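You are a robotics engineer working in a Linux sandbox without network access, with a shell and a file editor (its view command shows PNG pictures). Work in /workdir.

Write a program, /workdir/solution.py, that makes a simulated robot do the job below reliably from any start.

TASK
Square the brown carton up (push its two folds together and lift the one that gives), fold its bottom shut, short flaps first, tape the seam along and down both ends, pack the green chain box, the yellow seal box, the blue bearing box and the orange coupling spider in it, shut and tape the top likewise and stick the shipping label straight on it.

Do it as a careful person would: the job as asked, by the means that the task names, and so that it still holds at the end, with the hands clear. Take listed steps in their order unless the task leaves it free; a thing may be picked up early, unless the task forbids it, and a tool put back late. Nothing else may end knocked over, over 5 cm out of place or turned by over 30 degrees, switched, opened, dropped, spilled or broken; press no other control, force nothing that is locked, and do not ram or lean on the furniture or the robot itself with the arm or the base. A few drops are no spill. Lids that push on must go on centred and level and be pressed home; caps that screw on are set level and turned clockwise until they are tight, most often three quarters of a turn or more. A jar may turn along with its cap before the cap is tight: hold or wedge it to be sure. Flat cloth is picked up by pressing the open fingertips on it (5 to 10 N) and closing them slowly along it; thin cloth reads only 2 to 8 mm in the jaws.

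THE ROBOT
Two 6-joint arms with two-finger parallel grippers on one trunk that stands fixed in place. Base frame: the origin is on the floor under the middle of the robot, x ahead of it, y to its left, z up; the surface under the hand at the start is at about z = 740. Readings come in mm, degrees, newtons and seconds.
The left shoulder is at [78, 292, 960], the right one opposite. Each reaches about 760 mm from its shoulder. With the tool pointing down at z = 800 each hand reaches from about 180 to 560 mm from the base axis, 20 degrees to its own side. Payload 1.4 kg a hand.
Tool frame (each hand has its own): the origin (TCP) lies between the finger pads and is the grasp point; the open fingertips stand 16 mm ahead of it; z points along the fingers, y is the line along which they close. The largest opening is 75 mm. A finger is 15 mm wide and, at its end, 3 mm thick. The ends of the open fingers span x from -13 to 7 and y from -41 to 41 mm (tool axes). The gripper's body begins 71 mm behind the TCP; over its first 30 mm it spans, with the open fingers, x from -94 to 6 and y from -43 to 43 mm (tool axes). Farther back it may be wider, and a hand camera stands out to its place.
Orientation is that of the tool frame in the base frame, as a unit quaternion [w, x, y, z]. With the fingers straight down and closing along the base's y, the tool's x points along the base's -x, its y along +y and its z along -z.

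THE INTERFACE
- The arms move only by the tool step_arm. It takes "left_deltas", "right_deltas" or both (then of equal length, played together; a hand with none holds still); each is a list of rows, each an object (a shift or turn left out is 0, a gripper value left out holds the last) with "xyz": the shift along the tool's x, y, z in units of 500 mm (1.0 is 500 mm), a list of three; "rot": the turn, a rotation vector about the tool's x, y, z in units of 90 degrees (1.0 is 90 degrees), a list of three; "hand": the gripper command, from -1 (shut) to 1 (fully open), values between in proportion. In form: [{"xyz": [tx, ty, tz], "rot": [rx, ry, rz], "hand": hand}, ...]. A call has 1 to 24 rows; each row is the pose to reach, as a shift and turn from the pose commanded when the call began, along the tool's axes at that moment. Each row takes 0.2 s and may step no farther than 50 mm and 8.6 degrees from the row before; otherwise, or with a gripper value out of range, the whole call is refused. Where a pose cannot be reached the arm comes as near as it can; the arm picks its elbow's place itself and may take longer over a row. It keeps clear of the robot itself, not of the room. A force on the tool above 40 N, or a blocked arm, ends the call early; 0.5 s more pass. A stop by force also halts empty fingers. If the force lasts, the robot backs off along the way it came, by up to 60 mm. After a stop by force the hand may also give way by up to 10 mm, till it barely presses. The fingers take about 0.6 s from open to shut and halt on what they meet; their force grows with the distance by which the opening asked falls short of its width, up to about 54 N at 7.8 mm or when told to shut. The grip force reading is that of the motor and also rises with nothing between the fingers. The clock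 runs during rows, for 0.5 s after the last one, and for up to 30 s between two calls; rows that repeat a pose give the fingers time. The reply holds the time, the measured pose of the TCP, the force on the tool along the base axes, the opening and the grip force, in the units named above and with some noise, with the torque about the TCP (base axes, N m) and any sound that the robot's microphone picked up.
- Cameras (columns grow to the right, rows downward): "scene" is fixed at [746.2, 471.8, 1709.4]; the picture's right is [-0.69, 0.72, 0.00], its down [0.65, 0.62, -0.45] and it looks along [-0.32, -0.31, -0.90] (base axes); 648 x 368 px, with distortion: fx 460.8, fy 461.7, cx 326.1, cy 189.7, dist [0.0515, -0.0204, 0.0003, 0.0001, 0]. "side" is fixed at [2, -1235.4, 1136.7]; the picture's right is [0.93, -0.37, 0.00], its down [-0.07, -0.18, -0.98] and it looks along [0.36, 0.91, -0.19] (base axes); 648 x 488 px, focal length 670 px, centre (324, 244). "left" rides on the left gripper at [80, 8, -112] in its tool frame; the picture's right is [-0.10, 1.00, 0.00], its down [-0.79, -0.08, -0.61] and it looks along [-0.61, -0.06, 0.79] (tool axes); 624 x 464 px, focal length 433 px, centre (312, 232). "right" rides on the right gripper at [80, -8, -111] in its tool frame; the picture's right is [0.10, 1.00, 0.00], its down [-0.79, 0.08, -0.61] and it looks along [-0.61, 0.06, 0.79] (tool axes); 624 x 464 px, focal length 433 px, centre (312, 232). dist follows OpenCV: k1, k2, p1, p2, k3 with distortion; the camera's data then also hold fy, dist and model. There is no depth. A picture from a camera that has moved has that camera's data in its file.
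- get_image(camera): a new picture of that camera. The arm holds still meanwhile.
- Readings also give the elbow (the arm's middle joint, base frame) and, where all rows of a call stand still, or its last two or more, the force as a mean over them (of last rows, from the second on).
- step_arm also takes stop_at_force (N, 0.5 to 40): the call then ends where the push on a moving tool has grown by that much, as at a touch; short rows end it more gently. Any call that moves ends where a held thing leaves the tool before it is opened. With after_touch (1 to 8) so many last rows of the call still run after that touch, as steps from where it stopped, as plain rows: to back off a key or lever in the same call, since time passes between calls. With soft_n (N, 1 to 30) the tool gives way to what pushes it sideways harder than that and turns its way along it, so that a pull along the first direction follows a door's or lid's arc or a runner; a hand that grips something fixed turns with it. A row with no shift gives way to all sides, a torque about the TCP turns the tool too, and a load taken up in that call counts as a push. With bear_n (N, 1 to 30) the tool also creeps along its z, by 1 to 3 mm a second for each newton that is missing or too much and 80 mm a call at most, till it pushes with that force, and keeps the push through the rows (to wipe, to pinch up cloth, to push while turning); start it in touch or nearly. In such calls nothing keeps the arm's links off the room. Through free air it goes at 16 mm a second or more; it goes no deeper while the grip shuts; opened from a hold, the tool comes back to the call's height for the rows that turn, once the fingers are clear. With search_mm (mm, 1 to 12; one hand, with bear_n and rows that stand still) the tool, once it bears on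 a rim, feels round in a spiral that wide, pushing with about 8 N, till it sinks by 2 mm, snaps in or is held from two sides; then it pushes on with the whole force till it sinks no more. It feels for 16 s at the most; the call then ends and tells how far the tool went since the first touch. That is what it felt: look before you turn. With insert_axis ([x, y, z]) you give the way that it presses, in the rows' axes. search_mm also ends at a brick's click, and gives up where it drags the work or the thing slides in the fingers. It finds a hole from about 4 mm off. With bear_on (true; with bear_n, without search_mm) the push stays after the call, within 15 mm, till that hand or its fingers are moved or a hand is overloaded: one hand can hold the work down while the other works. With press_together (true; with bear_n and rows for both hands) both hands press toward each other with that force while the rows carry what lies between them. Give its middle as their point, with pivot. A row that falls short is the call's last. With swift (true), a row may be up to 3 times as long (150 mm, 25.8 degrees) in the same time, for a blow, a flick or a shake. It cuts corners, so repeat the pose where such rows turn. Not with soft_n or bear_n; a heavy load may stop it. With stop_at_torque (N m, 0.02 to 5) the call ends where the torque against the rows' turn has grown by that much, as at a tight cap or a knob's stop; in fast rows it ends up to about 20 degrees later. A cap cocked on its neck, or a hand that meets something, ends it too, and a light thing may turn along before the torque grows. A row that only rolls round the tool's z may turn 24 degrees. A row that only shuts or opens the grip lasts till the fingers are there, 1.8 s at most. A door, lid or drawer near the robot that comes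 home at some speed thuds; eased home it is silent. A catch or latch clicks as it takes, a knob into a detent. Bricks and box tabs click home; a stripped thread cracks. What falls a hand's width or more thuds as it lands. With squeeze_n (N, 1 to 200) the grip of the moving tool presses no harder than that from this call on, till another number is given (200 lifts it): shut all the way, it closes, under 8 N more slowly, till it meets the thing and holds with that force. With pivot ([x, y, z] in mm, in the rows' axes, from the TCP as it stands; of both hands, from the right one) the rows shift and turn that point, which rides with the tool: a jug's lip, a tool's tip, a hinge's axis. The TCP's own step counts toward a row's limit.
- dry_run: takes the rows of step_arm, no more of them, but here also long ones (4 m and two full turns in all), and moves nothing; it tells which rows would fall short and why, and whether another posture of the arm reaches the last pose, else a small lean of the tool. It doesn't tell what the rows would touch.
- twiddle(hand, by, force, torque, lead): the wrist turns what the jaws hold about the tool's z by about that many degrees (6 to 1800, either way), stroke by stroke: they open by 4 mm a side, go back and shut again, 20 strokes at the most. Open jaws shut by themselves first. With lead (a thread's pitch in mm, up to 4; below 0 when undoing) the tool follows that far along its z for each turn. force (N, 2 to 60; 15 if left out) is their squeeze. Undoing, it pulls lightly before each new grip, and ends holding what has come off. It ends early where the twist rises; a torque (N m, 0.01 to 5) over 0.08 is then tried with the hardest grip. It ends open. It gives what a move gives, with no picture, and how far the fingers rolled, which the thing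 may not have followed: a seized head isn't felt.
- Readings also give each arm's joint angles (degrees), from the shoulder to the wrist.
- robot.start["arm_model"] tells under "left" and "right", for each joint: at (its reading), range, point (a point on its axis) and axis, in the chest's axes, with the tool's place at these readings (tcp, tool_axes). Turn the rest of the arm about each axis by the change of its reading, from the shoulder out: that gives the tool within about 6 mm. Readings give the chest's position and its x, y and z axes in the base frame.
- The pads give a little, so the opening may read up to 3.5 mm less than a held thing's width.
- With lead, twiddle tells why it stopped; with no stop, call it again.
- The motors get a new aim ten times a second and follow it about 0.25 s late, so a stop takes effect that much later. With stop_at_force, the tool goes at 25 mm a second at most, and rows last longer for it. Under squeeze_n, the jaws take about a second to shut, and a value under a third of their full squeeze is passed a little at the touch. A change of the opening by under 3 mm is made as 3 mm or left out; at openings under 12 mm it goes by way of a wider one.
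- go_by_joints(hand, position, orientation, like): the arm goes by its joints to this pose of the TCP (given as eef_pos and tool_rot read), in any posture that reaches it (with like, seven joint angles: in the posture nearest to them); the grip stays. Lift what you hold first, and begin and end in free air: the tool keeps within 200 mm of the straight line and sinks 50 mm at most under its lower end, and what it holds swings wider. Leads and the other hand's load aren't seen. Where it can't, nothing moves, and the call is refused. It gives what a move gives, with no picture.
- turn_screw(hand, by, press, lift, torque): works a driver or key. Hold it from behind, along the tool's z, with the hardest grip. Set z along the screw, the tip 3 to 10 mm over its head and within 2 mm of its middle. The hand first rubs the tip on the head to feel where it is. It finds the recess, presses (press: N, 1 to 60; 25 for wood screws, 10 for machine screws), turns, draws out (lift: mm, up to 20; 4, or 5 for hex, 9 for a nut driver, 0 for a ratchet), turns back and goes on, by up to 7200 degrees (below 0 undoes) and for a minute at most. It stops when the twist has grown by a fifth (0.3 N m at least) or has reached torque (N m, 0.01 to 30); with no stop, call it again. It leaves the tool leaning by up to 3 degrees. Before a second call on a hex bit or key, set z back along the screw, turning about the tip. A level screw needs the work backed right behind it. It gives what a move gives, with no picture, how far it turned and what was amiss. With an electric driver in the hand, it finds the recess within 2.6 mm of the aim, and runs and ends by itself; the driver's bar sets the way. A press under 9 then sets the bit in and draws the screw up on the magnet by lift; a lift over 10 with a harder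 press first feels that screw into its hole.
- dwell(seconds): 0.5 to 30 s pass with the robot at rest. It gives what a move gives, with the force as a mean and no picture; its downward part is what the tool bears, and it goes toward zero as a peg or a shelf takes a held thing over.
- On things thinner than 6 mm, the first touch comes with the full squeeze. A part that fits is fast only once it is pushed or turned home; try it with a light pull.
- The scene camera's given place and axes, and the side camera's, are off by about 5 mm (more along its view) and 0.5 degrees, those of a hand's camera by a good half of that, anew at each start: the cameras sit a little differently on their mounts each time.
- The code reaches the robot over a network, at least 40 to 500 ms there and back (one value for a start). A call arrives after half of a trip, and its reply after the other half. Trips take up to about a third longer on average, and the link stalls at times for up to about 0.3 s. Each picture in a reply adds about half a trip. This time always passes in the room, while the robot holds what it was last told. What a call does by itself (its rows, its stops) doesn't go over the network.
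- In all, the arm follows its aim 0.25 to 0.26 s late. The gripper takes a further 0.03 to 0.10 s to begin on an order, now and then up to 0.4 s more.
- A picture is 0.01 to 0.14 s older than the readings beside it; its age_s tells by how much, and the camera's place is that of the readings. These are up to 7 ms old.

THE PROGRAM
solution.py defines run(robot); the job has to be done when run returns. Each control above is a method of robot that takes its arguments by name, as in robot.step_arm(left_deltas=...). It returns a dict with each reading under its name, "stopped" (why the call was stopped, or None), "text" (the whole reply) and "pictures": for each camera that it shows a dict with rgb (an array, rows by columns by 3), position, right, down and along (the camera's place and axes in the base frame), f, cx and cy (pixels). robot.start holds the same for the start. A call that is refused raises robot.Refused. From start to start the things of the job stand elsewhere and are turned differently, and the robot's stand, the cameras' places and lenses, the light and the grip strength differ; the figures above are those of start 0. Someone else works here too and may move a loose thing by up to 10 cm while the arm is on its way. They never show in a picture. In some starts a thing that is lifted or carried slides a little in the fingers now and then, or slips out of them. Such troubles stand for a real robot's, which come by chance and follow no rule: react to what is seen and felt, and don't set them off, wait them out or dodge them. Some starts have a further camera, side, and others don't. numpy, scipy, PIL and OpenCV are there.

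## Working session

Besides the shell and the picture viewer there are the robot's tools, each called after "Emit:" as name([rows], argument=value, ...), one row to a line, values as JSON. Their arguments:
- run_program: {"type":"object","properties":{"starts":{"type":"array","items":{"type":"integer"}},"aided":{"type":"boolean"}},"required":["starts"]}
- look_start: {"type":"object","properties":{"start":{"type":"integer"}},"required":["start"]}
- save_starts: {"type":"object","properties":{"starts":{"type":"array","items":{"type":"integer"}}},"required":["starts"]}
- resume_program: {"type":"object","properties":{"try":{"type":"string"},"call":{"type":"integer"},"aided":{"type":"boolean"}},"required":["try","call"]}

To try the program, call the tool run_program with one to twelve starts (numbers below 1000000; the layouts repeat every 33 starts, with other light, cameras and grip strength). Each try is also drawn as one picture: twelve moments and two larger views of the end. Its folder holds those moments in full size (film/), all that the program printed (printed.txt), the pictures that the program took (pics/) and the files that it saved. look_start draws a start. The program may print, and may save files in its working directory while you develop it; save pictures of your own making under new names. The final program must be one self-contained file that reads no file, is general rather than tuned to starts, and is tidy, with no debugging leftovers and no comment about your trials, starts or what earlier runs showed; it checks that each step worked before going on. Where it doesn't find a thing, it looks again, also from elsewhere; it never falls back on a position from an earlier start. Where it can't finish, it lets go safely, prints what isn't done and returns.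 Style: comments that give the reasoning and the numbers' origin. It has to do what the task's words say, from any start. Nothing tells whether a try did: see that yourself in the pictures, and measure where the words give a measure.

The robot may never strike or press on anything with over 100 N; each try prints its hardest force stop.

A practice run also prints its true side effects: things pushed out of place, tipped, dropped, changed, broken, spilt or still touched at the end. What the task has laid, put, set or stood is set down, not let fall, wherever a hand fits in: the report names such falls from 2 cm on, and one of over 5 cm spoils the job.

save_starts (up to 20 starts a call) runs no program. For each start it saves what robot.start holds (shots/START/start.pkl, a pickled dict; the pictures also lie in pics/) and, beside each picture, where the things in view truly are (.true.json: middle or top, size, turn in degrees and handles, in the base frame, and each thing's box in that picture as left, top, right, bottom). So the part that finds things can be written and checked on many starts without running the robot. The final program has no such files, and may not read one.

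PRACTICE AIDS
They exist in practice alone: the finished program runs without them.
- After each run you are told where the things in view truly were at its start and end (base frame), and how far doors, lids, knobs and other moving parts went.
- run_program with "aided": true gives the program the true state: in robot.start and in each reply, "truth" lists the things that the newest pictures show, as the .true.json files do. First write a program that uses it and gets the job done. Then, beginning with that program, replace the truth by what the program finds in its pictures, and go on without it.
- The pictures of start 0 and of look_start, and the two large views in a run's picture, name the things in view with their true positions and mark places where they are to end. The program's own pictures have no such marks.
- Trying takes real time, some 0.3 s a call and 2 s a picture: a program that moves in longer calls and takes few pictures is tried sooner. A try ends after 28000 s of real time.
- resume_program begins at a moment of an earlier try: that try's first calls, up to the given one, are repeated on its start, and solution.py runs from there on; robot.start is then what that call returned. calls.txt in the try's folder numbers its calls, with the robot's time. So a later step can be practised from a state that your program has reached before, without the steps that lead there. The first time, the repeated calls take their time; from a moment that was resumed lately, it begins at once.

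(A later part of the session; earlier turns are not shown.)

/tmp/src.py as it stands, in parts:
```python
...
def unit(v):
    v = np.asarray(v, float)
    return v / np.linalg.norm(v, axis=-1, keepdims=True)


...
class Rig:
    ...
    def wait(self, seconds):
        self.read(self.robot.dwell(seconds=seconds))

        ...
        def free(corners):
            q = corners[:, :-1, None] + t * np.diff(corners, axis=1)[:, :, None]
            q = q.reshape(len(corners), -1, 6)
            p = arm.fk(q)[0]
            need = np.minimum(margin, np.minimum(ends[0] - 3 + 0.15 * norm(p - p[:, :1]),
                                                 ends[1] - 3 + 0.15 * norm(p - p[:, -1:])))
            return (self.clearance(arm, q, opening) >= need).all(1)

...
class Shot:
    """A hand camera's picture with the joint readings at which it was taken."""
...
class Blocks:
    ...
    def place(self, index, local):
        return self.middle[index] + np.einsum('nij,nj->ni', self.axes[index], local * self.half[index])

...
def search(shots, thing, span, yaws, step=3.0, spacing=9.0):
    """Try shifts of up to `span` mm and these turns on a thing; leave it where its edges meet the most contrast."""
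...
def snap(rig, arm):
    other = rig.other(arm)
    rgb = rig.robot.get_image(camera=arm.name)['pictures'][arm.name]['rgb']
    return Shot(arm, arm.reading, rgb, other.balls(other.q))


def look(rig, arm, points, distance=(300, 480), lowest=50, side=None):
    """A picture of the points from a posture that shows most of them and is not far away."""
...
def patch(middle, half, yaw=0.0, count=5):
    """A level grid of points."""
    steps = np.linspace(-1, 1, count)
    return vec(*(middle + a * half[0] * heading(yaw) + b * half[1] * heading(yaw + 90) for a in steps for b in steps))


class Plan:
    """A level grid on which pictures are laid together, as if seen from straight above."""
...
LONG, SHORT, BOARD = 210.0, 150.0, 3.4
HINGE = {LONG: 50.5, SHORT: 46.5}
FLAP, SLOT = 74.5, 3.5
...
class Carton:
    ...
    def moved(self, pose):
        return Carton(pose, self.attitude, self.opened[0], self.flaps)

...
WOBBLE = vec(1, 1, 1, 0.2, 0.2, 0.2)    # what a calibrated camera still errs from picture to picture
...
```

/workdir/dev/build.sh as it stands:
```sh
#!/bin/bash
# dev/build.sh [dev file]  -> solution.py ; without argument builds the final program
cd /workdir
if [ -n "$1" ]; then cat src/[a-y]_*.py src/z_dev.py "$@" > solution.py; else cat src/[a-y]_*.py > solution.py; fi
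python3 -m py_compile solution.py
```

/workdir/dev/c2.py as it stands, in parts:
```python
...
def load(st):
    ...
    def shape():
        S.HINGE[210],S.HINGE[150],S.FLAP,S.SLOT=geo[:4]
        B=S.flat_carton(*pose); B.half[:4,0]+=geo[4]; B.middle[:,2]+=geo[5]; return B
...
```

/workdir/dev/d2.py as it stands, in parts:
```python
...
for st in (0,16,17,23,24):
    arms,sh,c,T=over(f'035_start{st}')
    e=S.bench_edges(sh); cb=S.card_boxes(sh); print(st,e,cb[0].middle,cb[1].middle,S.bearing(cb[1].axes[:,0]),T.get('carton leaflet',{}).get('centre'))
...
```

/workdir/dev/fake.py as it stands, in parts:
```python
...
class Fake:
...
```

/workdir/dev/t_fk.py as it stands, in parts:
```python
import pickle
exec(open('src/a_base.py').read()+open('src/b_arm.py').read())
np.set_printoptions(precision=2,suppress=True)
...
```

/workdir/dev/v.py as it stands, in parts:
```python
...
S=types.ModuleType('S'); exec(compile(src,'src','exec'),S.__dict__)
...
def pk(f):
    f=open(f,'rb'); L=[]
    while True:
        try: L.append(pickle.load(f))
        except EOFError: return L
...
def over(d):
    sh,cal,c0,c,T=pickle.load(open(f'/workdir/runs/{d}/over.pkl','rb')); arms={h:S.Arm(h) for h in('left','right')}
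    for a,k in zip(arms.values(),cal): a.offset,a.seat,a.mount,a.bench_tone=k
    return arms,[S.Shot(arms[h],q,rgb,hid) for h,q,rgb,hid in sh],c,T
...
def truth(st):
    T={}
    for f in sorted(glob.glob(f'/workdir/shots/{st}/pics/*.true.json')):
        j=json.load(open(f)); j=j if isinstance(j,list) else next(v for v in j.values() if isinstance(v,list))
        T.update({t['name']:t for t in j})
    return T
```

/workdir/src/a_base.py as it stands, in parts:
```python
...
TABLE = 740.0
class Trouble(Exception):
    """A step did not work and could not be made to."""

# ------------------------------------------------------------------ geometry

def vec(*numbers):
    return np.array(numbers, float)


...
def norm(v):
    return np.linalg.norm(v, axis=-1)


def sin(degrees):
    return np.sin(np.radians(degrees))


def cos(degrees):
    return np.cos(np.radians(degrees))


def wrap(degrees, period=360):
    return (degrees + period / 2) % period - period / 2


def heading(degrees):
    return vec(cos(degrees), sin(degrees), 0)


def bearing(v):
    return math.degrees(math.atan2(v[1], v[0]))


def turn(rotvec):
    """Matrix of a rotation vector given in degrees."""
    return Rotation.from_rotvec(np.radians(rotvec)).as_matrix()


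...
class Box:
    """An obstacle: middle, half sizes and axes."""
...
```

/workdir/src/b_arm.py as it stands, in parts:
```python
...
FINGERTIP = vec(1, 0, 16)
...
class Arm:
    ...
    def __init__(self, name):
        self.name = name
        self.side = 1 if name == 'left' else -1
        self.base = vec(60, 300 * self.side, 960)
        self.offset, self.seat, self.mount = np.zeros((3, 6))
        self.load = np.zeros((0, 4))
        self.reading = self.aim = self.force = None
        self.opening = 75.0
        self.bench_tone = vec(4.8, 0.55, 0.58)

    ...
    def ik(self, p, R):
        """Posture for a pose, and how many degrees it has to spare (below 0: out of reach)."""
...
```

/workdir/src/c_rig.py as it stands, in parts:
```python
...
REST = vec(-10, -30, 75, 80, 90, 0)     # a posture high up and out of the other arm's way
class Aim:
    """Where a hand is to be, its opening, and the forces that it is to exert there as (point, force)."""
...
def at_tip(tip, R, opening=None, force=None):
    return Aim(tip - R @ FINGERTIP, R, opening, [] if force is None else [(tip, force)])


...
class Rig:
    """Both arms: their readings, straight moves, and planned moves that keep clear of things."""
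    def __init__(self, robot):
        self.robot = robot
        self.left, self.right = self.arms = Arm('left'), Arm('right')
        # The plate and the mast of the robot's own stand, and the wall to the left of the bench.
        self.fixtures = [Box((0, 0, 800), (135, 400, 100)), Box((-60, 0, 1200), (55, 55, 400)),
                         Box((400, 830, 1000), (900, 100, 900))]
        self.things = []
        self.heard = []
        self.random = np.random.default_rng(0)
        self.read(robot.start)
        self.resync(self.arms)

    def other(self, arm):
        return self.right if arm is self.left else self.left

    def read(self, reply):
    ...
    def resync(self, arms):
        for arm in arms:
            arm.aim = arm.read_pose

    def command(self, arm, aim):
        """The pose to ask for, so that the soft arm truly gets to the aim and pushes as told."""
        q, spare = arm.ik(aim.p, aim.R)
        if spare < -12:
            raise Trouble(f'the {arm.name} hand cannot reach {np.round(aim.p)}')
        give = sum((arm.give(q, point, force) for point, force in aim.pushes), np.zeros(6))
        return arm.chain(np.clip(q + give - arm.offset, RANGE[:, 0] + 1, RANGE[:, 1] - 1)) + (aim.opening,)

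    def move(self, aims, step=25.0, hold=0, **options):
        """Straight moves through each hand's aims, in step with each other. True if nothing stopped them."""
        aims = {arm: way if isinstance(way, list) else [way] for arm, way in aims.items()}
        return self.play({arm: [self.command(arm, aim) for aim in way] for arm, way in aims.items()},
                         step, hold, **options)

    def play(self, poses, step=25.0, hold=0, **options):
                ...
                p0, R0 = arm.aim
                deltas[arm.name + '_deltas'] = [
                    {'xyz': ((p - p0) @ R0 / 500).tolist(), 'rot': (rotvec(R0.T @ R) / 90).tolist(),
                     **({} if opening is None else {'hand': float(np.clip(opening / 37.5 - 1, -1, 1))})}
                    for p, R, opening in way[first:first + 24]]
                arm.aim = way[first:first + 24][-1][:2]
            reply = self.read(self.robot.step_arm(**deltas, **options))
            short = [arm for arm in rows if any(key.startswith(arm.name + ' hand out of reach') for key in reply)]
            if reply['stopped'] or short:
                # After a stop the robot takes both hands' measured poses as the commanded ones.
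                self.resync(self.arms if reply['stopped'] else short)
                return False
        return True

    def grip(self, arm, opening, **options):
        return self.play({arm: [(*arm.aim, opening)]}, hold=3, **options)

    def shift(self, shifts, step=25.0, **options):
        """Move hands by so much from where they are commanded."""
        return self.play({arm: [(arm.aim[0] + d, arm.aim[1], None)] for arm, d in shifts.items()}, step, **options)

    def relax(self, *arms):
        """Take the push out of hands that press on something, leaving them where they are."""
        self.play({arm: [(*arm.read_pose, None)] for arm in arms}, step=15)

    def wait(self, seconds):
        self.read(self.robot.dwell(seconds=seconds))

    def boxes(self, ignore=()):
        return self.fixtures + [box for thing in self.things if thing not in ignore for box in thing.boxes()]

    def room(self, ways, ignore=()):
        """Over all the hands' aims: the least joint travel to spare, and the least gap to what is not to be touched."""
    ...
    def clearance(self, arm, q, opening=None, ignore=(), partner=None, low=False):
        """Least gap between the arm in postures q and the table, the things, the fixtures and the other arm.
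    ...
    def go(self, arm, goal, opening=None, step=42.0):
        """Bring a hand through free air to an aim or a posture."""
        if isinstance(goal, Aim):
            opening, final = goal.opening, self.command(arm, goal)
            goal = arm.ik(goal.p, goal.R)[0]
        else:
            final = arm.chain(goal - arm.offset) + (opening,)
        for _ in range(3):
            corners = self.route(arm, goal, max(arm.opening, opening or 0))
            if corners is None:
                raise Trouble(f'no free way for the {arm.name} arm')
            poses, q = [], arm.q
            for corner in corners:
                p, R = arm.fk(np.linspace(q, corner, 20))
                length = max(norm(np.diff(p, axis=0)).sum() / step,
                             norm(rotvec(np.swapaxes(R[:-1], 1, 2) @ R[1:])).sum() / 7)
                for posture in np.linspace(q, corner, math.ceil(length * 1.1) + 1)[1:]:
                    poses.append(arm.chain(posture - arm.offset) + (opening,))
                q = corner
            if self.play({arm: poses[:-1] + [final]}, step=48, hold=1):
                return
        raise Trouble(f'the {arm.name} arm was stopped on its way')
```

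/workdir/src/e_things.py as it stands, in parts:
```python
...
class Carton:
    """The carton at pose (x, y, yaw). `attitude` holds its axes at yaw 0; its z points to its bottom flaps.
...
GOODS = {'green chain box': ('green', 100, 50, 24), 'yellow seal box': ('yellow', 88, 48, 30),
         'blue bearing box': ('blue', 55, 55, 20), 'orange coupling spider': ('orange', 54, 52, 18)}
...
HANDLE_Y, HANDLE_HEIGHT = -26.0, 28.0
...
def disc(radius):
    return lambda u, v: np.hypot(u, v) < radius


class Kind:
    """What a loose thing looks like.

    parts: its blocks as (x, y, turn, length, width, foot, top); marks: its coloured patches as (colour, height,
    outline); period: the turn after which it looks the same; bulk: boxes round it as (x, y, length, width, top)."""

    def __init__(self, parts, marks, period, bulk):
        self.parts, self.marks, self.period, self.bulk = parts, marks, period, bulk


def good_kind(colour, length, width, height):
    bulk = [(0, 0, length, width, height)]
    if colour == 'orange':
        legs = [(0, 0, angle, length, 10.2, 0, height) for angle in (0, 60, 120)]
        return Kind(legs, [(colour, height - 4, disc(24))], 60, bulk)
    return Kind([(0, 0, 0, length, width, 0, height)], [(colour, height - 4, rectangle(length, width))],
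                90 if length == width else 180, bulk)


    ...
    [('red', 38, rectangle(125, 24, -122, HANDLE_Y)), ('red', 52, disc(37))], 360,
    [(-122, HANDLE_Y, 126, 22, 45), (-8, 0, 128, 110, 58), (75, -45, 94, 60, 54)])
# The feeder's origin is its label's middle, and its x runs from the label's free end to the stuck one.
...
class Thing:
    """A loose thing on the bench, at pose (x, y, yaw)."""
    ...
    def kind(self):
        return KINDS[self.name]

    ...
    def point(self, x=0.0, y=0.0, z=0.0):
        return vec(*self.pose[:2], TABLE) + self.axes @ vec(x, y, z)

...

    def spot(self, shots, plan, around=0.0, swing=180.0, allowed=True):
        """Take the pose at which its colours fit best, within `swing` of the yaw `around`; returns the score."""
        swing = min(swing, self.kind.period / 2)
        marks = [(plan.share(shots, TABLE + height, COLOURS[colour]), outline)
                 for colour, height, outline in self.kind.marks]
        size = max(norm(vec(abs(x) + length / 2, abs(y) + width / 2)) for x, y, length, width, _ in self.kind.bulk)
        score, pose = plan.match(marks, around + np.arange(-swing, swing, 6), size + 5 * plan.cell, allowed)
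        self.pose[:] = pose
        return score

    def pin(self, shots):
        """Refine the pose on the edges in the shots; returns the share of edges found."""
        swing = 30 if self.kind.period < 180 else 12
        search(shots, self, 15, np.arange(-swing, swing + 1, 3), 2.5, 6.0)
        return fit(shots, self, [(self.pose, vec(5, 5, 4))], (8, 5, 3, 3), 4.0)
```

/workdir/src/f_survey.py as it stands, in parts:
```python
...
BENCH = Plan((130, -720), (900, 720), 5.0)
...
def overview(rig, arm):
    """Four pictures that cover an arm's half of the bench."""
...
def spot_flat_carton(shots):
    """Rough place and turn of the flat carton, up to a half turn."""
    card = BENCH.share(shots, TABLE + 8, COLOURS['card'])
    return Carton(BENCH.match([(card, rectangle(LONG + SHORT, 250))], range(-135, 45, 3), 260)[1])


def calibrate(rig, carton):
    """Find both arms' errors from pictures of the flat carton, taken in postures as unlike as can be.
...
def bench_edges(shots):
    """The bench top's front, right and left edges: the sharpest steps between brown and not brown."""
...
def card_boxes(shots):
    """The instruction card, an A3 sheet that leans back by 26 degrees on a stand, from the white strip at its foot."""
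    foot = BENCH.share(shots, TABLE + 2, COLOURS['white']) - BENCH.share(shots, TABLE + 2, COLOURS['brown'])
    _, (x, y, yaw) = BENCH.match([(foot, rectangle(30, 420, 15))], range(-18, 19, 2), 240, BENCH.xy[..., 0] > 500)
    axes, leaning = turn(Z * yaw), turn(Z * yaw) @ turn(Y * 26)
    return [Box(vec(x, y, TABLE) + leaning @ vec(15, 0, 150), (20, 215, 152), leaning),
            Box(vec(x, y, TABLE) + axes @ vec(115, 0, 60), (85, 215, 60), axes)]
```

```bash
cd /workdir && python3 - <<'E'
p='src/a_base.py'; s=open(p).read()
s=s.replace('''# ------------------------------------------------------------------ geometry
''','''class Slipped(Trouble):
    """A held thing has left the fingers."""


# ------------------------------------------------------------------ geometry
''')
open(p,'w').write(s)
p='src/b_arm.py'; s=open(p).read()
s=s.replace('''        self.offset, self.seat, self.mount = np.zeros((3, 6))
        self.load = np.zeros((0, 4))
''','''        self.offset, self.seat, self.mount, self.trim = np.zeros((4, 6))
        self.held, self.load = None, np.zeros((0, 4))
''')
open(p,'w').write(s)
p='src/c_rig.py'; s=open(p).read()
s=s.replace("np.clip(q + give - arm.offset,","np.clip(q + give + arm.trim - arm.offset,")
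s=s.replace('''            if reply['stopped'] or short:
                # After a stop the robot takes both hands' measured poses as the commanded ones.
                self.resync(self.arms if reply['stopped'] else short)
                return False
        return True
''','''            # After a stop the robot takes both hands' measured poses as the commanded ones.
            self.resync(self.arms if reply['stopped'] else short)
            for arm in self.arms:
                if arm.held and arm.opening < arm.held.kind.width - 12:
                    raise Slipped(f'the {self.release(arm).name} slipped out of the fingers')
            if reply['stopped'] or short:
                return False
        return True

    def settle(self, aims, within=1.2, tries=4):
        """Trim out what gravity and the joints' friction leave between free hands and their aims."""
        for _ in range(tries):
            off = [arm for arm, aim in aims.items() if norm(aim.p + aim.R @ FINGERTIP - arm.tip) > within]
            if not off:
                break
            for arm in off:
                arm.trim = np.clip(arm.trim + 0.9 * (arm.ik(aims[arm].p, aims[arm].R)[0] - arm.q), -4, 4)
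            self.move({arm: aims[arm] for arm in off}, hold=1)

    def release(self, arm):
        thing, arm.held, arm.load = arm.held, None, np.zeros((0, 4))
        return thing
''')
s=s.replace('''        return self.fixtures + [box for thing in self.things if thing not in ignore for box in thing.boxes()]''','''        ignore = [*ignore, self.left.held, self.right.held]
        return self.fixtures + [box for thing in self.things if thing not in ignore for box in thing.boxes()]''')
s=s.replace('''        """Bring a hand through free air to an aim or a posture."""
''','''        """Bring a hand through free air to an aim or a posture."""
        arm.trim = np.zeros(6)
''')
s=s.replace('''        self.things = []
''','''        self.things = []
        self.bench = None
''')
open(p,'w').write(s)

p='src/e_things.py'; s=open(p).read()
s=s.replace('''    outline); period: the turn after which it looks the same; bulk: boxes round it as (x, y, length, width, top)."""

    def __init__(self, parts, marks, period, bulk):
        self.parts, self.marks, self.period, self.bulk = parts, marks, period, bulk
''','''    outline); period: the turn after which it looks the same; bulk: boxes round it as (x, y, length, width, top);
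    width and squeeze: how thick it is where it is gripped, and how hard."""

    def __init__(self, parts, marks, period, bulk, width=0, squeeze=0):
        self.parts, self.marks, self.period, self.bulk = parts, marks, period, bulk
        self.width, self.squeeze = width, squeeze
''')
s=s.replace("disc(24))], 60, bulk)","disc(24))], 60, bulk, 48, 10)").replace("90 if length == width else 180, bulk)","90 if length == width else 180, bulk, width, 12)")
s=s.replace("(75, -45, 94, 60, 54)])","(75, -45, 94, 60, 54)], 23, 200)")
open(p,'w').write(s)

p='src/f_survey.py'; s=open(p).read()
s+='''

class Bench:
    """The bench top's edges, and the spot at which the carton is worked on."""

    def __init__(self, front, right, left):
        self.front, self.right, self.left = front, right, left
        # Nearer than 430 the leaning tape gun would meet the robot; the standing carton needs 120 of bench.
        self.spot = vec(max(430, front + 120), 20, TABLE)

    def bears(self, points, margin):
        x, y = points[..., 0], points[..., 1]
        return (x > self.front + margin) & (x < self.front + 560) & (y > self.right + margin) & (y < self.left - margin)


def vacant(rig, plan, thing, known):
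    """The cells of a plan where a thing may be: on the bench, and not in the card or in what is known to be else."""
    points = np.dstack([plan.xy, np.full(plan.xy.shape[:2], TABLE + 5)])
    boxes = rig.fixtures + [box for other in known if other is not thing for box in other.boxes()]
    return rig.bench.bears(points, 0) & np.all([box.distance(points) > 12 for box in boxes], 0)


def survey(rig):
    """Calibrate the arms and find everything. Till then, the hands keep high and away from the card's place."""
    stand = rig.fixtures
    rig.fixtures = stand + [Box((500, 0, 770), (400, 700, 60)), Box((850, 50, 900), (240, 320, 170))]
    for _ in range(3):
        for arm in rig.arms:
            arm.offset, arm.seat, arm.mount = np.zeros((3, 6))
        shots = overview(rig, rig.left) + overview(rig, rig.right)
        carton = spot_flat_carton(shots)
        more = calibrate(rig, carton)
        if more:
            break
    else:
        raise Trouble('the flat carton was not found')
    rig.bench = Bench(*bench_edges(shots + more))
    rig.fixtures = stand + card_boxes(shots + more)
    # The tape roll is as orange as the spider, so the gun comes first.
    for thing in map(Thing, ('tape gun', 'label feeder', *GOODS)):
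        thing.spot(shots + more, BENCH, vacant(rig, BENCH, thing, rig.things))
        rig.things.append(thing)
    rig.things.append(carton)


def sight(rig, thing, shot):
    """Find a thing in one picture, within 150 mm of where it was; it keeps its old pose if that fails."""
    before = thing.pose.copy()
    plan = Plan(before[:2] - 300, before[:2] + 300, 3.0)
    near = norm(plan.xy - before[:2]) < 150
    # Only the gun and the card can be taken for something else.
    known = [other for other in rig.things if other.name == 'tape gun']
    if thing.spot([shot], plan, near & vacant(rig, plan, thing, known)) > 0.2 and thing.pin([shot]) > 0.45:
        return True
    thing.pose[:] = before
    return False


def find(rig, arm, thing):
    """Look for a thing where it was, from farther each time, and then all over the bench."""
    for distance in ((240, 340), (300, 400), (400, 520), None, (260, 400), (400, 520)):
        if distance is None:
            thing.spot(overview(rig, rig.other(arm)) + overview(rig, arm), BENCH, vacant(rig, BENCH, thing, rig.things[:1]))
        elif sight(rig, thing, look(rig, arm, thing.points(), distance, 60)):
            return
    raise Trouble(f'the {thing.name} was not found')
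'''
open(p,'w').write(s)
p='src/e_things.py'; s=open(p).read()
s=s.replace('''    def spot(self, shots, plan, around=0.0, swing=180.0, allowed=True):
        """Take the pose at which its colours fit best, within `swing` of the yaw `around`; returns the score."""
        swing = min(swing, self.kind.period / 2)
''','''    def spot(self, shots, plan, allowed):
        """Take the pose at which its colours fit best; returns the score."""
        swing = self.kind.period / 2
''').replace("around + np.arange(-swing, swing, 6)","self.pose[2] + np.arange(-swing, swing, 6)")
open(p,'w').write(s)
E
cat > src/g_handle.py <<'E'


# -------------------------------------------------------- moving loose things

class Grasp:
    """The tool's pose in the axes of the thing that it holds."""

    def __init__(self, p, R):
        self.p, self.R = p, R

    def aim(self, origin, axes, opening=None):
        return Aim(origin + axes @ self.p, axes @ self.R, opening)


def good_grasps(thing, leans=range(-45, 26, 5), rolls=(0, -10, 10)):
    """Grasps across a good, with the fingertips 12 mm under its top."""
    tip = Z * (GOODS[thing.name][3] - 12)
    return [Grasp(tip - R @ FINGERTIP + R @ X * 2, R) for roll in rolls for lean in leans
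            for R in (tool(towards, lean, roll) for towards in range(0, 360, thing.kind.period))]


def carrying_grasps():
    """Grasps of the gun's handle with the camera toward its tail: the only ones in reach as it first lies."""
    return [Grasp(vec(-90, HANDLE_Y, HANDLE_HEIGHT), tool(180, -lean)) for lean in (15, 25, 35, 45)]


# With the camera toward the roller, the wrist can follow the whole stroke of the tape.
TAPING_GRASP = Grasp(vec(-85, HANDLE_Y, HANDLE_HEIGHT - 2), tool(0, 15))


def gape(thing):
    return min(75, thing.kind.width + 26)


def ease(rig, arm, thing, poses, grasp):
    """For many poses of a thing: the room (degrees of joint travel or mm, at most 14) that the hand has to take
    it there with this grasp."""
    axes = turn(Z * poses[:, 2:])
    p = np.column_stack([poses[:, :2], np.full(len(poses), TABLE)]) + axes @ grasp.p
    q, spare = arm.ik(np.stack([p, p + 60 * Z]), np.stack([axes @ grasp.R] * 2))
    room = np.minimum(spare.min(0), 14)
    fair = room > 0
    if fair.any():
        gap = rig.clearance(arm, q[:, fair], gape(thing), [thing], REST, low=True).min(0)
        room[fair] = np.minimum(room[fair], gap + 6)
    return room


def usable(rig, arm, thing, grasps):
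    """Those grasps that can be made where the thing lies, the easiest and most upright first."""
    rooms = [ease(rig, arm, thing, thing.pose[None], grasp)[0] for grasp in grasps]
    ranks = [room - 4 * grasp.R[2, 2] - 25 * abs(grasp.R[2, 1]) for room, grasp in zip(rooms, grasps)]
    return [grasps[k] for k in np.argsort(ranks)[::-1] if rooms[k] > 4]


def free_poses(rig, thing, keep_off, side):
    """Poses on one side of the bench in which a thing lies safely, clear of the others and of these boxes."""
    bench = rig.bench
    poses = np.stack(np.meshgrid(np.arange(bench.front + 40, 740, 15), side * np.arange(60, 700, 15),
                                 np.arange(-180, 180, 10 if thing.kind.period == 360 else 15)), -1).reshape(-1, 3)
    poses = poses[bench.bears(poses, 65)]
    outline = np.concatenate([patch(vec(x, y, 10), (length / 2, width / 2), 0, 6)
                              for x, y, length, width, _ in thing.kind.bulk])
    for box, gap in [(box, 14) for box in rig.boxes([thing])] + [(box, 0) for box in keep_off]:
        near = box.distance(np.insert(poses[:, :2], 2, TABLE + 10, 1)) < norm(outline).max() + gap
        points = outline @ np.swapaxes(turn(Z * poses[near, 2:]), 1, 2) + np.insert(poses[near, :2], 2, TABLE, 1)[:, None]
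        near[near] = box.distance(points).min(1) < gap
        poses = poses[~near]
    return poses


def plan_move(rig, arm, thing, grasps, keep_off, later):
    """A grasp, and a free pose at which the thing can be set down with it and be taken with one of `later`."""
    poses = free_poses(rig, thing, keep_off, arm.side)
    poses = poses[np.argsort(norm(poses[:, :2] - thing.pose[:2]))]
    best = (4, None, None)
    for batch in np.array_split(poses, len(poses) // 600 + 1) if len(poses) else ():
        again = np.max([ease(rig, arm, thing, batch, grasp) for grasp in later], 0)
        batch, again = batch[again > 4], again[again > 4]
        for grasp in grasps[:8] if len(batch) else ():
            room = np.minimum(again, ease(rig, arm, thing, batch, grasp))
            if room.max() > best[0] + 1:
                best = room.max(), grasp, batch[room.argmax()]
        if best[0] > 11:
            break
    return best[1:]


def hover(rig, arm, thing, grasp):
    """A picture of a thing from nearly the posture of the grasp, in which the arm errs as it will then."""
    R = thing.axes @ grasp.R
    middle = thing.points().mean(0)
    for distance in (1, 0.85) * (170 + norm(np.ptp(thing.points(), axis=0)) * 0.75) * np.ones(2):
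        # Seen 24 degrees off the fingers' line, it is in the upper half of the picture.
        aim = Aim(middle - R @ (vec(80, 0, -112) + distance * vec(-sin(24), 0, cos(24))), R, 75)
        spare, gap = rig.room({arm: [aim]})
        if spare > 4 and gap > 15:
            rig.go(arm, aim)
            return snap(rig, arm)
    return look(rig, arm, thing.points(), (240, 360), 60)


def pick(rig, arm, thing, grasp):
    """Take a thing and lift it. False if it is not where it was, or was missed."""
    before = thing.pose.copy()
    if not sight(rig, thing, hover(rig, arm, thing, grasp)):
        find(rig, arm, thing)
        return False
    thing.pose[2] = before[2] + wrap(thing.pose[2] - before[2], thing.kind.period)
    if norm(thing.pose - before) > 20 or ease(rig, arm, thing, thing.pose[None], grasp)[0] < 1:
        return False
    above, near, at = (grasp.aim(thing.point(z=z), thing.axes, gape(thing)) for z in (60, 22, 0))
    rig.go(arm, above)
    rig.move({arm: near}, 15)
    rig.settle({arm: near}, 2.0, 2)
    if rig.move({arm: at}, 8) and norm(arm.pose[0] - at.p) < 8:
        rig.grip(arm, 0, squeeze_n=thing.kind.squeeze)
        if abs(arm.opening - thing.kind.width) < 7:
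            balls = np.concatenate([patch(box.middle, box.half - box.half[2] / 2, thing.pose[2], 3) for box in thing.boxes()])
            radii = np.repeat([box.half[2] * 1.2 for box in thing.boxes()], 9)
            arm.held, arm.load = thing, np.column_stack([(balls - at.p) @ at.R, radii])
            rig.shift({arm: 60 * Z}, 15)
            return True
    rig.grip(arm, gape(thing))
    rig.move({arm: above}, 15)
    return False


def put(rig, arm, grasp, pose):
    """Set the held thing down at a pose on the bench and lift the hand off it."""
    thing, origin, axes = arm.held, vec(*pose[:2], TABLE), turn(Z * pose[2])
    rig.go(arm, grasp.aim(origin + 60 * Z, axes))
    thing.pose[:] = pose
    near = grasp.aim(origin + 14 * Z, axes)
    rig.move({arm: near}, 15)
    rig.settle({arm: near}, 2.5, 2)
    rig.move({arm: grasp.aim(origin - 2 * Z, axes)}, 5, hold=1)
    rig.release(arm)
    rig.grip(arm, gape(thing))
    rig.shift({arm: 65 * Z}, 12)


def draw_near(rig, arm, thing):
    """Drag a good that no grasp reaches toward the arm's base, with the shut fingertips pressed on its top."""
    find(rig, arm, thing)
    top = thing.point(z=GOODS[thing.name][3])
    home = bearing(arm.base - top)
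    drags = [heading(home + off) * length for length in (110, 70) for off in (0, 25, -25, 50, -50, 80, -80)]
    outline, others = thing.points() - Z * 10, [box for box in rig.boxes([thing]) if box.half[2] > 0]
    for drag in sorted(drags, key=lambda drag: min(box.distance(outline + drag * t).min()
                                                   for box in others for t in (0.3, 0.6, 1)) < 8):
        for R in (tool(home + off, -lean, roll) for off, lean, roll in
                  ((0, 40, 0), (0, 48, 0), (70, 20, 55), (-70, 20, -55), (70, 20, 65), (-70, 20, -65))):
            way = [at_tip(top + Z * 30, R, 0), at_tip(top, R, 0, -8 * Z), at_tip(top + drag, R, 0, -8 * Z),
                   at_tip(top + drag, R, 0), at_tip(top + drag + Z * 50, R, 0)]
            if min(rig.room({arm: way}, [thing])) > 3:
                rig.go(arm, way[0])
                rig.settle({arm: way[0]}, 2.5, 2)
                rig.move({arm: way[1:]}, 10)
                thing.pose[:2] += drag[:2] * 0.8
                return find(rig, arm, thing)
    raise Trouble(f'the {thing.name} is out of reach')


def set_aside(rig, arm, thing, grasps, keep_off, *wishes):
    """Move a thing to a free place from which it can be taken again; each wish is a list of grasps for that."""
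    for _ in range(6):
        try:
            fit_ones = usable(rig, arm, thing, grasps)
            if not fit_ones and thing.name in GOODS:
                draw_near(rig, arm, thing)
                continue
            grasp, pose = next((plan for plan in (plan_move(rig, arm, thing, fit_ones, keep_off, later)
                                                  for later in wishes) if plan[0]), (None, None))
            if grasp is None:
                break
            if pick(rig, arm, thing, grasp):
                return put(rig, arm, grasp, pose)
        except Slipped:
            recover(rig, arm, thing)
    raise Trouble(f'the {thing.name} could not be moved aside')


def recover(rig, arm, thing):
    """Find a thing that has just left the fingers."""
    thing.pose[:2] = arm.pose[0][:2]
    rig.grip(arm, 75)
    rig.shift({arm: 50 * Z})
    find(rig, arm, thing)


def in_the_way(thing, boxes):
    return min(box.distance(thing.points() - 5 * Z).min() for box in boxes) < 0
E
sed -i 's/    for distance in (1, 0.85) \* (170 + norm(np.ptp(thing.points(), axis=0)) \* 0.75) \* np.ones(2):/    for distance in vec(1, 0.85) * (170 + 0.7 * norm(np.ptp(thing.points(), axis=0))):/' src/g_handle.py
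cat >> dev/v.py <<'E'
def layout(st):
    """a Rig with the true layout of a start (bench edges and card guessed)"""
    from fake import Fake
    T=truth(st); rig=S.Rig(Fake(st)); c=T.get('carton leaflet')
    B=json.load(open('/workdir/dev/benches.json')).get(str(st))
    rig.bench=S.Bench(*B[:3]); x,y,yaw=B[3:]; ax=S.turn(S.Z*yaw); le=ax@S.turn(S.Y*26)
    rig.fixtures+=[S.Box(S.vec(x,y,740)+le@S.vec(15,0,150),(20,215,152),le),S.Box(S.vec(x,y,740)+ax@S.vec(115,0,60),(85,215,60),ax)]
    for n in ('tape gun','label feeder',*S.GOODS):
        t=S.Thing(n); tt=T[{'tape gun':'red tape gun','label feeder':'shipping label'}.get(n,n)]
        t.pose[:]=*tt.get('centre',tt.get('top'))[:2],tt['yaw']+90*('label' in n)
        if n=='tape gun': t.pose[:2]+=(t.axes@[30.5,9.5,0])[:2]
        rig.things.append(t)
    tt=T['brown carton']; rig.things.append(S.Carton((*(np.array(tt['centre'][:2])+75*S.heading(tt['yaw'])[:2]),tt['yaw'])))
    return rig
E
cd dev && python3 -c "
from v import *
for st in range(33):
    T=truth(st); print(st,[k for k in ('carton leaflet','red tape gun','shipping label','label feeder','brown carton',*S.GOODS) if k not in T], T.get('carton leaflet',{}).get('centre'), end=' | ')
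print([k for k in T if 'carton ' not in k])
" | cut -c1-2500
```

```text
0 ['carton leaflet', 'red tape gun', 'label feeder'] None | 1 ['carton leaflet', 'red tape gun', 'label feeder'] None | 2 ['carton leaflet', 'red tape gun', 'label feeder'] None | 3 ['carton leaflet', 'label feeder'] None | 4 ['carton leaflet', 'label feeder'] None | 5 ['carton leaflet', 'brown carton'] None | 6 ['carton leaflet', 'red tape gun', 'label feeder'] None | 7 ['carton leaflet', 'label feeder'] None | 8 ['carton leaflet', 'red tape gun', 'label feeder'] None | 9 ['carton leaflet', 'label feeder', 'brown carton'] None | 10 ['carton leaflet', 'red tape gun', 'label feeder'] None | 11 ['carton leaflet', 'red tape gun', 'label feeder'] None | 12 ['carton leaflet', 'label feeder'] None | 13 ['carton leaflet', 'red tape gun', 'label feeder'] None | 14 ['carton leaflet', 'red tape gun', 'label feeder'] None | 15 ['carton leaflet', 'red tape gun', 'label feeder'] None | 16 ['carton leaflet', 'label feeder', 'brown carton'] None | 17 ['carton leaflet', 'label feeder'] None | 18 ['carton leaflet', 'red tape gun', 'label feeder'] None | 19 ['carton leaflet', 'red tape gun', 'label feeder'] None | 20 ['carton leaflet', 'red tape gun', 'label feeder'] None | 21 ['carton leaflet', 'red tape gun', 'label feeder'] None | 22 ['carton leaflet', 'red tape gun', 'label feeder'] None | 23 ['carton leaflet', 'red tape gun', 'label feeder'] None | 24 ['carton leaflet', 'label feeder'] None | 25 ['carton leaflet', 'brown carton'] None | 26 ['carton leaflet', 'red tape gun', 'label feeder'] None | 27 ['carton leaflet', 'brown carton'] None | 28 ['carton leaflet', 'red tape gun', 'label feeder'] None | 29 ['carton leaflet', 'label feeder'] None | 30 ['carton leaflet', 'red tape gun', 'label feeder'] None | 31 ['carton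 leaflet', 'red tape gun', 'label feeder'] None | 32 ['carton leaflet', 'label feeder'] None | ['brown carton', 'green chain box', 'yellow seal box', 'blue bearing box', 'orange coupling spider', 'shipping label', 'red tape gun']
```

```bash
cd /workdir && cat > src/h_carton.py <<'E'


# ------------------------------------------------------- squaring and turning

def watch(rig, carton, opened=0.0, flaps=0.0):
    """Measure the carton's pose with both cameras, and with it its squareness and flaps, given these spreads."""
    for span, swing, distance in ((24, 9, (300, 430)), (130, 36, (380, 500)), (220, 90, (420, 560))):
        shots = [look(rig, arm, carton.points(), distance, 40) for arm in rig.arms]
        seen = carton.moved(carton.pose)
        search(shots, seen, span, range(-swing, swing + 1, 3), 3 + span / 70, 12)
        unknowns = [(seen.pose, vec(8, 8, 4)), (seen.opened, opened), (seen.flaps, flaps)]
        share = fit(shots, seen, unknowns + [(shot.wobble, WOBBLE) for shot in shots], (16, 12, 8, 5, 3, 3))
        if share > 0.55:
            carton.pose, carton.opened, carton.flaps = seen.pose, seen.opened, seen.flaps
            return shots
    raise Trouble('the carton is not seen as it should be')


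def best_ways(rig, carton, options):
    """Of several ways for the hands, those with the most room; 15 degrees or mm are as good as more."""
    rooms = [min(15, *rig.room(ways, [carton])) for ways in options]
    if max(rooms) < -2:
        raise Trouble('there is no room to work on the carton')
    return options[int(np.argmax(rooms))]


def bring(rig, aims):
    """Bring both hands to their aims through free air, in whichever order is free."""
    order = sorted(aims, key=lambda arm: rig.clearance(rig.other(arm), rig.other(arm).q,
                                                       partner=arm.ik(aims[arm].p, aims[arm].R)[0]), reverse=True)
    first, second = order[0], rig.other(order[0])
    if rig.clearance(second, second.q, partner=first.ik(aims[first].p, aims[first].R)[0]) < 15:
        rig.go(second, REST)
    for arm in order:
        rig.go(arm, aims[arm])


def part(ways, first, last=None):
    """One aim of each hand's way, or a stretch of them."""
    return {arm: way[first] if last is None else way[first:last] for arm, way in ways.items()}


def on_bench(point, R, height):
    """Where the shut fingertips are when their lowest corner is so high above the bench at this point."""
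    return vec(*point[:2], TABLE + height + np.abs(R[2, :2]) @ (6, 3))


def sliding(rig, carton, goal, across, pitch):
    """Ways to slide the flat carton between the fingertips, set on its edges along the heading `across`."""
    ways = {}
    half = (LONG + SHORT) / 2 if abs(wrap(across - carton.pose[2], 180)) < 45 else HINGE[LONG] + FLAP
    for arm in rig.arms:
        def aim(share, off, height, force=0):
            pose = carton.pose + (goal - carton.pose) * share
            line = across + pose[2] - carton.pose[2]
            out, R = heading(line) * arm.side, tool(line + 90, -pitch, 22 * arm.side)
            return at_tip(on_bench(pose[:2] + out[:2] * (half + off), R, height), R, 0, -out * force)

        ways[arm] = ([aim(0, 16, 50), aim(0, 16, 12), aim(0, 14, 1), aim(0, 0, 1, 3)]
                     + [aim(share, 0, 1, 3) for share in np.linspace(0, 1, 7)[1:]] + [aim(1, 14, 2), aim(1, 20, 70)])
    return ways


def flat_goals(rig, carton):
    """Where the flat carton goes, step by step: it is turned by 45 degrees at a time, and only where its corners
    (219 mm from its middle) miss the card (420 mm behind the bench's edge)."""
    spot, yaw = rig.bench.spot, -90 + wrap(carton.pose[2] + 90)
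    turning = vec(min(spot[0], rig.bench.front + 170), spot[1] + 40)
    return [vec(*turning, angle) for angle in (yaw, (yaw - 90) / 2)] * int(abs(yaw + 90) > 40) + [vec(spot[0], spot[1] + 40, -90)]


def clear_the_way(rig, carton):
    """Move the gun and the goods out of the reach of the carton and of the hands that work on it."""
    spot = rig.bench.spot
    keep_off = [Box(spot + (-20, 40, 0), (175, 305, 100))]
    poses = [carton.pose] + flat_goals(rig, carton)
    for a, b in zip(poses, poses[1:]):
        for pose in np.linspace(a, a + (b - a) * (1, 1, 0) + (0, 0, wrap(b[2] - a[2])), 4):
            keep_off.append(Box((*pose[:2], TABLE), (245 if len(poses) == 2 else 205, 145 if len(poses) == 2 else 190, 100), turn(Z * pose[2])))
    gun, goods = rig.things[0], [thing for thing in rig.things if thing.name in GOODS]
    if in_the_way(gun, keep_off):
        set_aside(rig, rig.right, gun, carrying_grasps(), keep_off, [TAPING_GRASP], carrying_grasps())
    rig.go(rig.right, REST, 75)
    for good in sorted(goods, key=lambda good: norm(good.point() - rig.left.base)):
        if in_the_way(good, keep_off):
            set_aside(rig, rig.left, good, good_grasps(good), keep_off, good_grasps(good, [15], [0]),
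                      good_grasps(good, [-30, -15, 0], [0]))


def slide_flat(rig, carton):
    """Bring the flat carton to the work spot, its folds to the sides and its bottom flaps toward the robot."""
    watch(rig, carton)
    for _ in range(6):
        goals = flat_goals(rig, carton)
        goal = goals[0] if len(goals) == 1 or norm(goals[0][:2] - carton.pose[:2]) > 30 else goals[1]
        spin = wrap(goal[2] - carton.pose[2])
        if len(goals) == 1 and norm(goal[:2] - carton.pose[:2]) < 18 and abs(spin) < 6:
            return
        spin = np.clip(spin, -50, 50)
        across = 90 + wrap(carton.pose[2] + spin / 2, 90) - spin / 2
        goal = vec(*goal[:2], carton.pose[2] + spin)
        ways = best_ways(rig, carton, [sliding(rig, carton, goal, across, pitch) for pitch in (0, 12, 24, 36)])
        bring(rig, part(ways, 0))
        rig.move(part(ways, 1), 15)
        rig.settle(part(ways, 1))
        rig.move(part(ways, 2), 6)
        rig.settle(part(ways, 2), 1.0, 2)
        rig.move(part(ways, 3), 6, hold=1)
        rig.move(part(ways, 4, -2), 14, hold=1)
        rig.move(part(ways, -2, 99), 12)
        carton.pose = goal
        watch(rig, carton)
    raise Trouble('the flat carton could not be slid to the work spot')
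E
cat > src/z_dev.py <<'E'

import pickle,os,io,time,traceback
np.set_printoptions(precision=1,suppress=True,linewidth=200)
LOG=open('log.txt','w'); T0=time.time()
def P(*a): print(*a,file=LOG,flush=True)
class Counted:
    def __init__(s,r,n=0): s._r=r; s.n=n; s.start=r.start; s.Refused=r.Refused; s.truth={t['name']:t for t in r.start.get('truth',[])}; s.fresh=dict(s.truth); s.t=r.start.get('time_s',0)
    def __getattr__(s,k):
        f=getattr(s._r,k)
        def g(**a):
            s.n+=1; r=f(**a); T={t['name']:t for t in r.get('truth',[])}
            if k!='get_image' and 'left_eef_pos' in r:
                s.t=r['time_s']
                ex={k_[:40]:v for k_,v in r.items() if not k_.startswith(('left_','right_','chest','left joints','right joints','hardest','stops so')) and k_ not in('arm_model','time_s','text','pictures','truth','stopped')}
                who='/'.join(fr.name for fr in traceback.extract_stack()[:-1] if fr.name not in('run','play','g','<module>','<listcomp>') and 'solution' in fr.filename)[-60:]
                with open('trace.txt','a') as f_: print(s.n,round(r['time_s']),who,*[f"{h[0].upper()}{np.round(r[h+'_eef_pos']).astype(int)} F{np.round(r[h+'_force']).astype(int)} g{r[h+'_grip_width']:.0f}" for h in('left','right')],r.get('stopped') or '',ex or '',file=f_)
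                if r.get('stopped') or ex: P(' !',s.n,who[-40:],(r.get('stopped') or '')[:70],str(ex or '')[:130])
            s.truth.update(T); s.fresh=dict(s.fresh,**T) if k=='get_image' else T
            return r
        return g
class Pk(pickle.Pickler):
    def persistent_id(s,o):
        if isinstance(o,Counted): return 'ROBOT'
        if isinstance(o,type) and o.__name__ in('Rig','Arm','Box','Thing','Carton','Bench','Grasp','Aim','Shot') : return o.__name__
def dump(o,f):
    with open(f,'wb') as f: Pk(f).dump(o)
def load(f,robot=None):
    u=pickle.Unpickler(open(f,'rb')); u.persistent_load=lambda k: robot if k=='ROBOT' else globals()[k]; return u.load()
def mark(rig,name):
    rig.wait(0.5); rep,rig.reply=rig.reply,{}; dump((rig.robot.n,rig,rig.robot.truth),name+'.pkl'); rig.reply=rep
    P('MARK',name,rig.robot.n,'t=%.0f real=%.0f'%(rig.robot.t,time.time()-T0))
_snap=snap
def snap(rig,arm):
    s=_snap(rig,arm)
    with open('shots.pkl','ab') as f: pickle.dump((rig.robot.n,arm.name,s.reading,cv2.imencode('.jpg',s.rgb,[1,97])[1],s.hiding),f)
    return s
def spy(name,show):
    f=globals()[name]
    def g(*a,**k):
        r=f(*a,**k); P('  ',name,a[0].robot.n if isinstance(a[0],Rig) else '',show(r,*a,**k)); return r
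    globals()[name]=g
def tr(rig,name):
    t=rig.robot.truth.get({'tape gun':'red tape gun','label feeder':'shipping label'}.get(name,name)); 
    return (np.round(t.get('centre',t.get('top'))).astype(int).tolist(),t['yaw']) if t else ''
def angles(rig):
    return ' '.join(''.join(w[0] for w in n.split()[2:])+f"={t['now']:.0f}" for n,t in sorted(rig.robot.truth.items()) if 'now' in t and 'carton' in n and (abs(t['now'])>2.5) and ('flap' in n or 'left wall' in n))
_fit=fit; SHARE=[0]
def fit(*a,**k): SHARE[0]=_fit(*a,**k); return SHARE[0]
spy('sight',lambda r,rig,t,s:f'{t.name[:6]} {r} {SHARE[0]:.2f} {t.pose} {tr(rig,t.name)}')
spy('pick',lambda r,rig,a,t,g:f'{t.name[:6]} {r} g{a.opening:.0f}')
spy('put',lambda r,rig,a,g,p:f'{p}')
spy('watch',lambda r,rig,c,*a,**k:f'{SHARE[0]:.2f} {c.pose} op{c.opened} {np.round(c.flaps).astype(int) if c.flaps.any() else ""} | {angles(rig)}')
FROM=None; UNTIL=None
def run(robot):
    r=Counted(robot)
    try:
        if FROM:
            r.n,rig,T=load('/workdir/runs/'+FROM+'.pkl',r); r.truth=dict(T,**r.truth); rig.reply={}
        else: rig=Rig(r)
        main(rig)
    except Exception:
        P(traceback.format_exc()[-700:])
        try: mark(rig,'crash')
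        except Exception: pass
def steps(rig,*L):
    for f in L:
        f(rig,*rig.things[-1:]); mark(rig,f.__name__)
E
cat > dev/s3.py <<'E'
def main(rig):
    steps(rig,survey)
    P(vars(rig.bench),[(t.name[:5],t.pose) for t in rig.things])
    steps(rig,clear_the_way,slide_flat)
E
dev/build.sh dev/s3.py && cat >> dev/v.py <<'E'
def load(f):
    u=pickle.Unpickler(open('/workdir/runs/'+f+'.pkl','rb')); u.persistent_load=lambda k: None if k=='ROBOT' else getattr(S,k); return u.load()[1]
def shots(d,rig):
    return {n:S.Shot(getattr(rig,h),q,cv2.imdecode(j,1),hid) for n,h,q,j,hid in pk(f'/workdir/runs/{d}/shots.pkl')}
E
cat > dev/d6.py <<'E'
# offline plan check on the 035 surveys
from v import *
from fake import Fake
import time
globals().update({k:v for k,v in S.__dict__.items() if not k.startswith('__')})
for st in (0,16,17,23,24):
    arms,sh,c,T=over(f'035_start{st}'); rig=Rig(Fake(st)); rig.bench=Bench(*bench_edges(sh)); rig.fixtures+=card_boxes(sh)
    for t in map(Thing,('tape gun','label feeder',*GOODS)): t.spot(sh,BENCH,vacant(rig,BENCH,t,rig.things)); rig.things.append(t)
    rig.things.append(Carton(c)); print(st,[(t.name[:3],t.pose.round().tolist()) for t in rig.things])
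    S.pick=lambda rig,arm,t,g:(setattr(arm,'held',t),True)[1]
    def put(rig,arm,g,p): print('   put',arm.held.name,p,'%.1fs'%(time.time()-t0)); rig.release(arm).pose[:]=p
    S.put=put; t0=time.time()
    def dn(rig,arm,t): print('   drag',t.name); t.pose[:2]+=unit(arm.base[:2]-t.pose[:2])*90
    S.draw_near=dn
    try: clear_the_way(rig,rig.things[-1])
    except Trouble as e: print('   ',e)
E
cd dev && python3 d6.py 2>&1 | tail -40 | cut -c1-260
```

```text
0 [('tap', [520.0, -250.0, 0.0]), ('lab', [545.0, -440.0, -6.0]), ('gre', [615.0, 215.0, 78.0]), ('yel', [385.0, 440.0, 6.0]), ('blu', [375.0, 305.0, -27.0]), ('ora', [470.0, 440.0, -30.0]), ('car', [455.0, -10.0, -67.0])]
   put tape gun [ 380. -345.   40.] 1.1s
   put blue bearing box [290. 405. -90.] 1.8s
   put green chain box [560. 420.  90.] 2.0s
16 [('tap', [500.0, -235.0, 0.0]), ('lab', [430.0, -440.0, 0.0]), ('gre', [545.0, 380.0, -66.0]), ('yel', [410.0, 485.0, -90.0]), ('blu', [415.0, 240.0, 21.0]), ('ora', [515.0, 230.0, -30.0]), ('car', [493.0, 4.0, -90.0])]
   put tape gun [ 620. -435.  -80.] 0.9s
   put blue bearing box [350. 405.  45.] 1.3s
   put orange coupling spider [ 455.  405. -150.] 1.7s
   put green chain box [545. 420. -90.] 2.1s
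17 [('tap', [525.0, -230.0, 0.0]), ('lab', [460.0, -420.0, 30.0]), ('gre', [460.0, 395.0, -6.0]), ('yel', [585.0, 310.0, -18.0]), ('blu', [615.0, 455.0, -9.0]), ('ora', [625.0, 75.0, -30.0]), ('car', [478.0, 23.0, -66.0])]
   put tape gun [ 640. -420.  -70.] 0.6s
   put green chain box [460. 420. -75.] 1.0s
   put yellow seal box [535. 450. -75.] 1.2s
   put orange coupling spider [385. 405. -45.] 1.5s
23 [('tap', [515.0, -225.0, 18.0]), ('lab', [545.0, -470.0, 18.0]), ('gre', [445.0, 480.0, -18.0]), ('yel', [410.0, 310.0, 6.0]), ('blu', [590.0, 170.0, 39.0]), ('ora', [380.0, 225.0, -30.0]), ('car', [350.0, -2.0, -87.0])]
   put tape gun [ 435. -330.   50.] 0.9s
   put orange coupling spider [375. 405. -30.] 1.7s
   put yellow seal box [300. 435.  45.] 2.0s
   put blue bearing box [600. 390.  75.] 2.2s
24 [('tap', [520.0, -160.0, 6.0]), ('lab', [580.0, -385.0, 6.0]), ('gre', [460.0, 450.0, 60.0]), ('yel', [360.0, 555.0, -84.0]), ('blu', [615.0, 275.0, -39.0]), ('ora', [325.0, 455.0, -30.0]), ('car', [520.0, 104.0, 1.0])]
   put tape gun [ 390. -330.   50.] 0.8s
   put blue bearing box [600. 390. -15.] 1.0s
```

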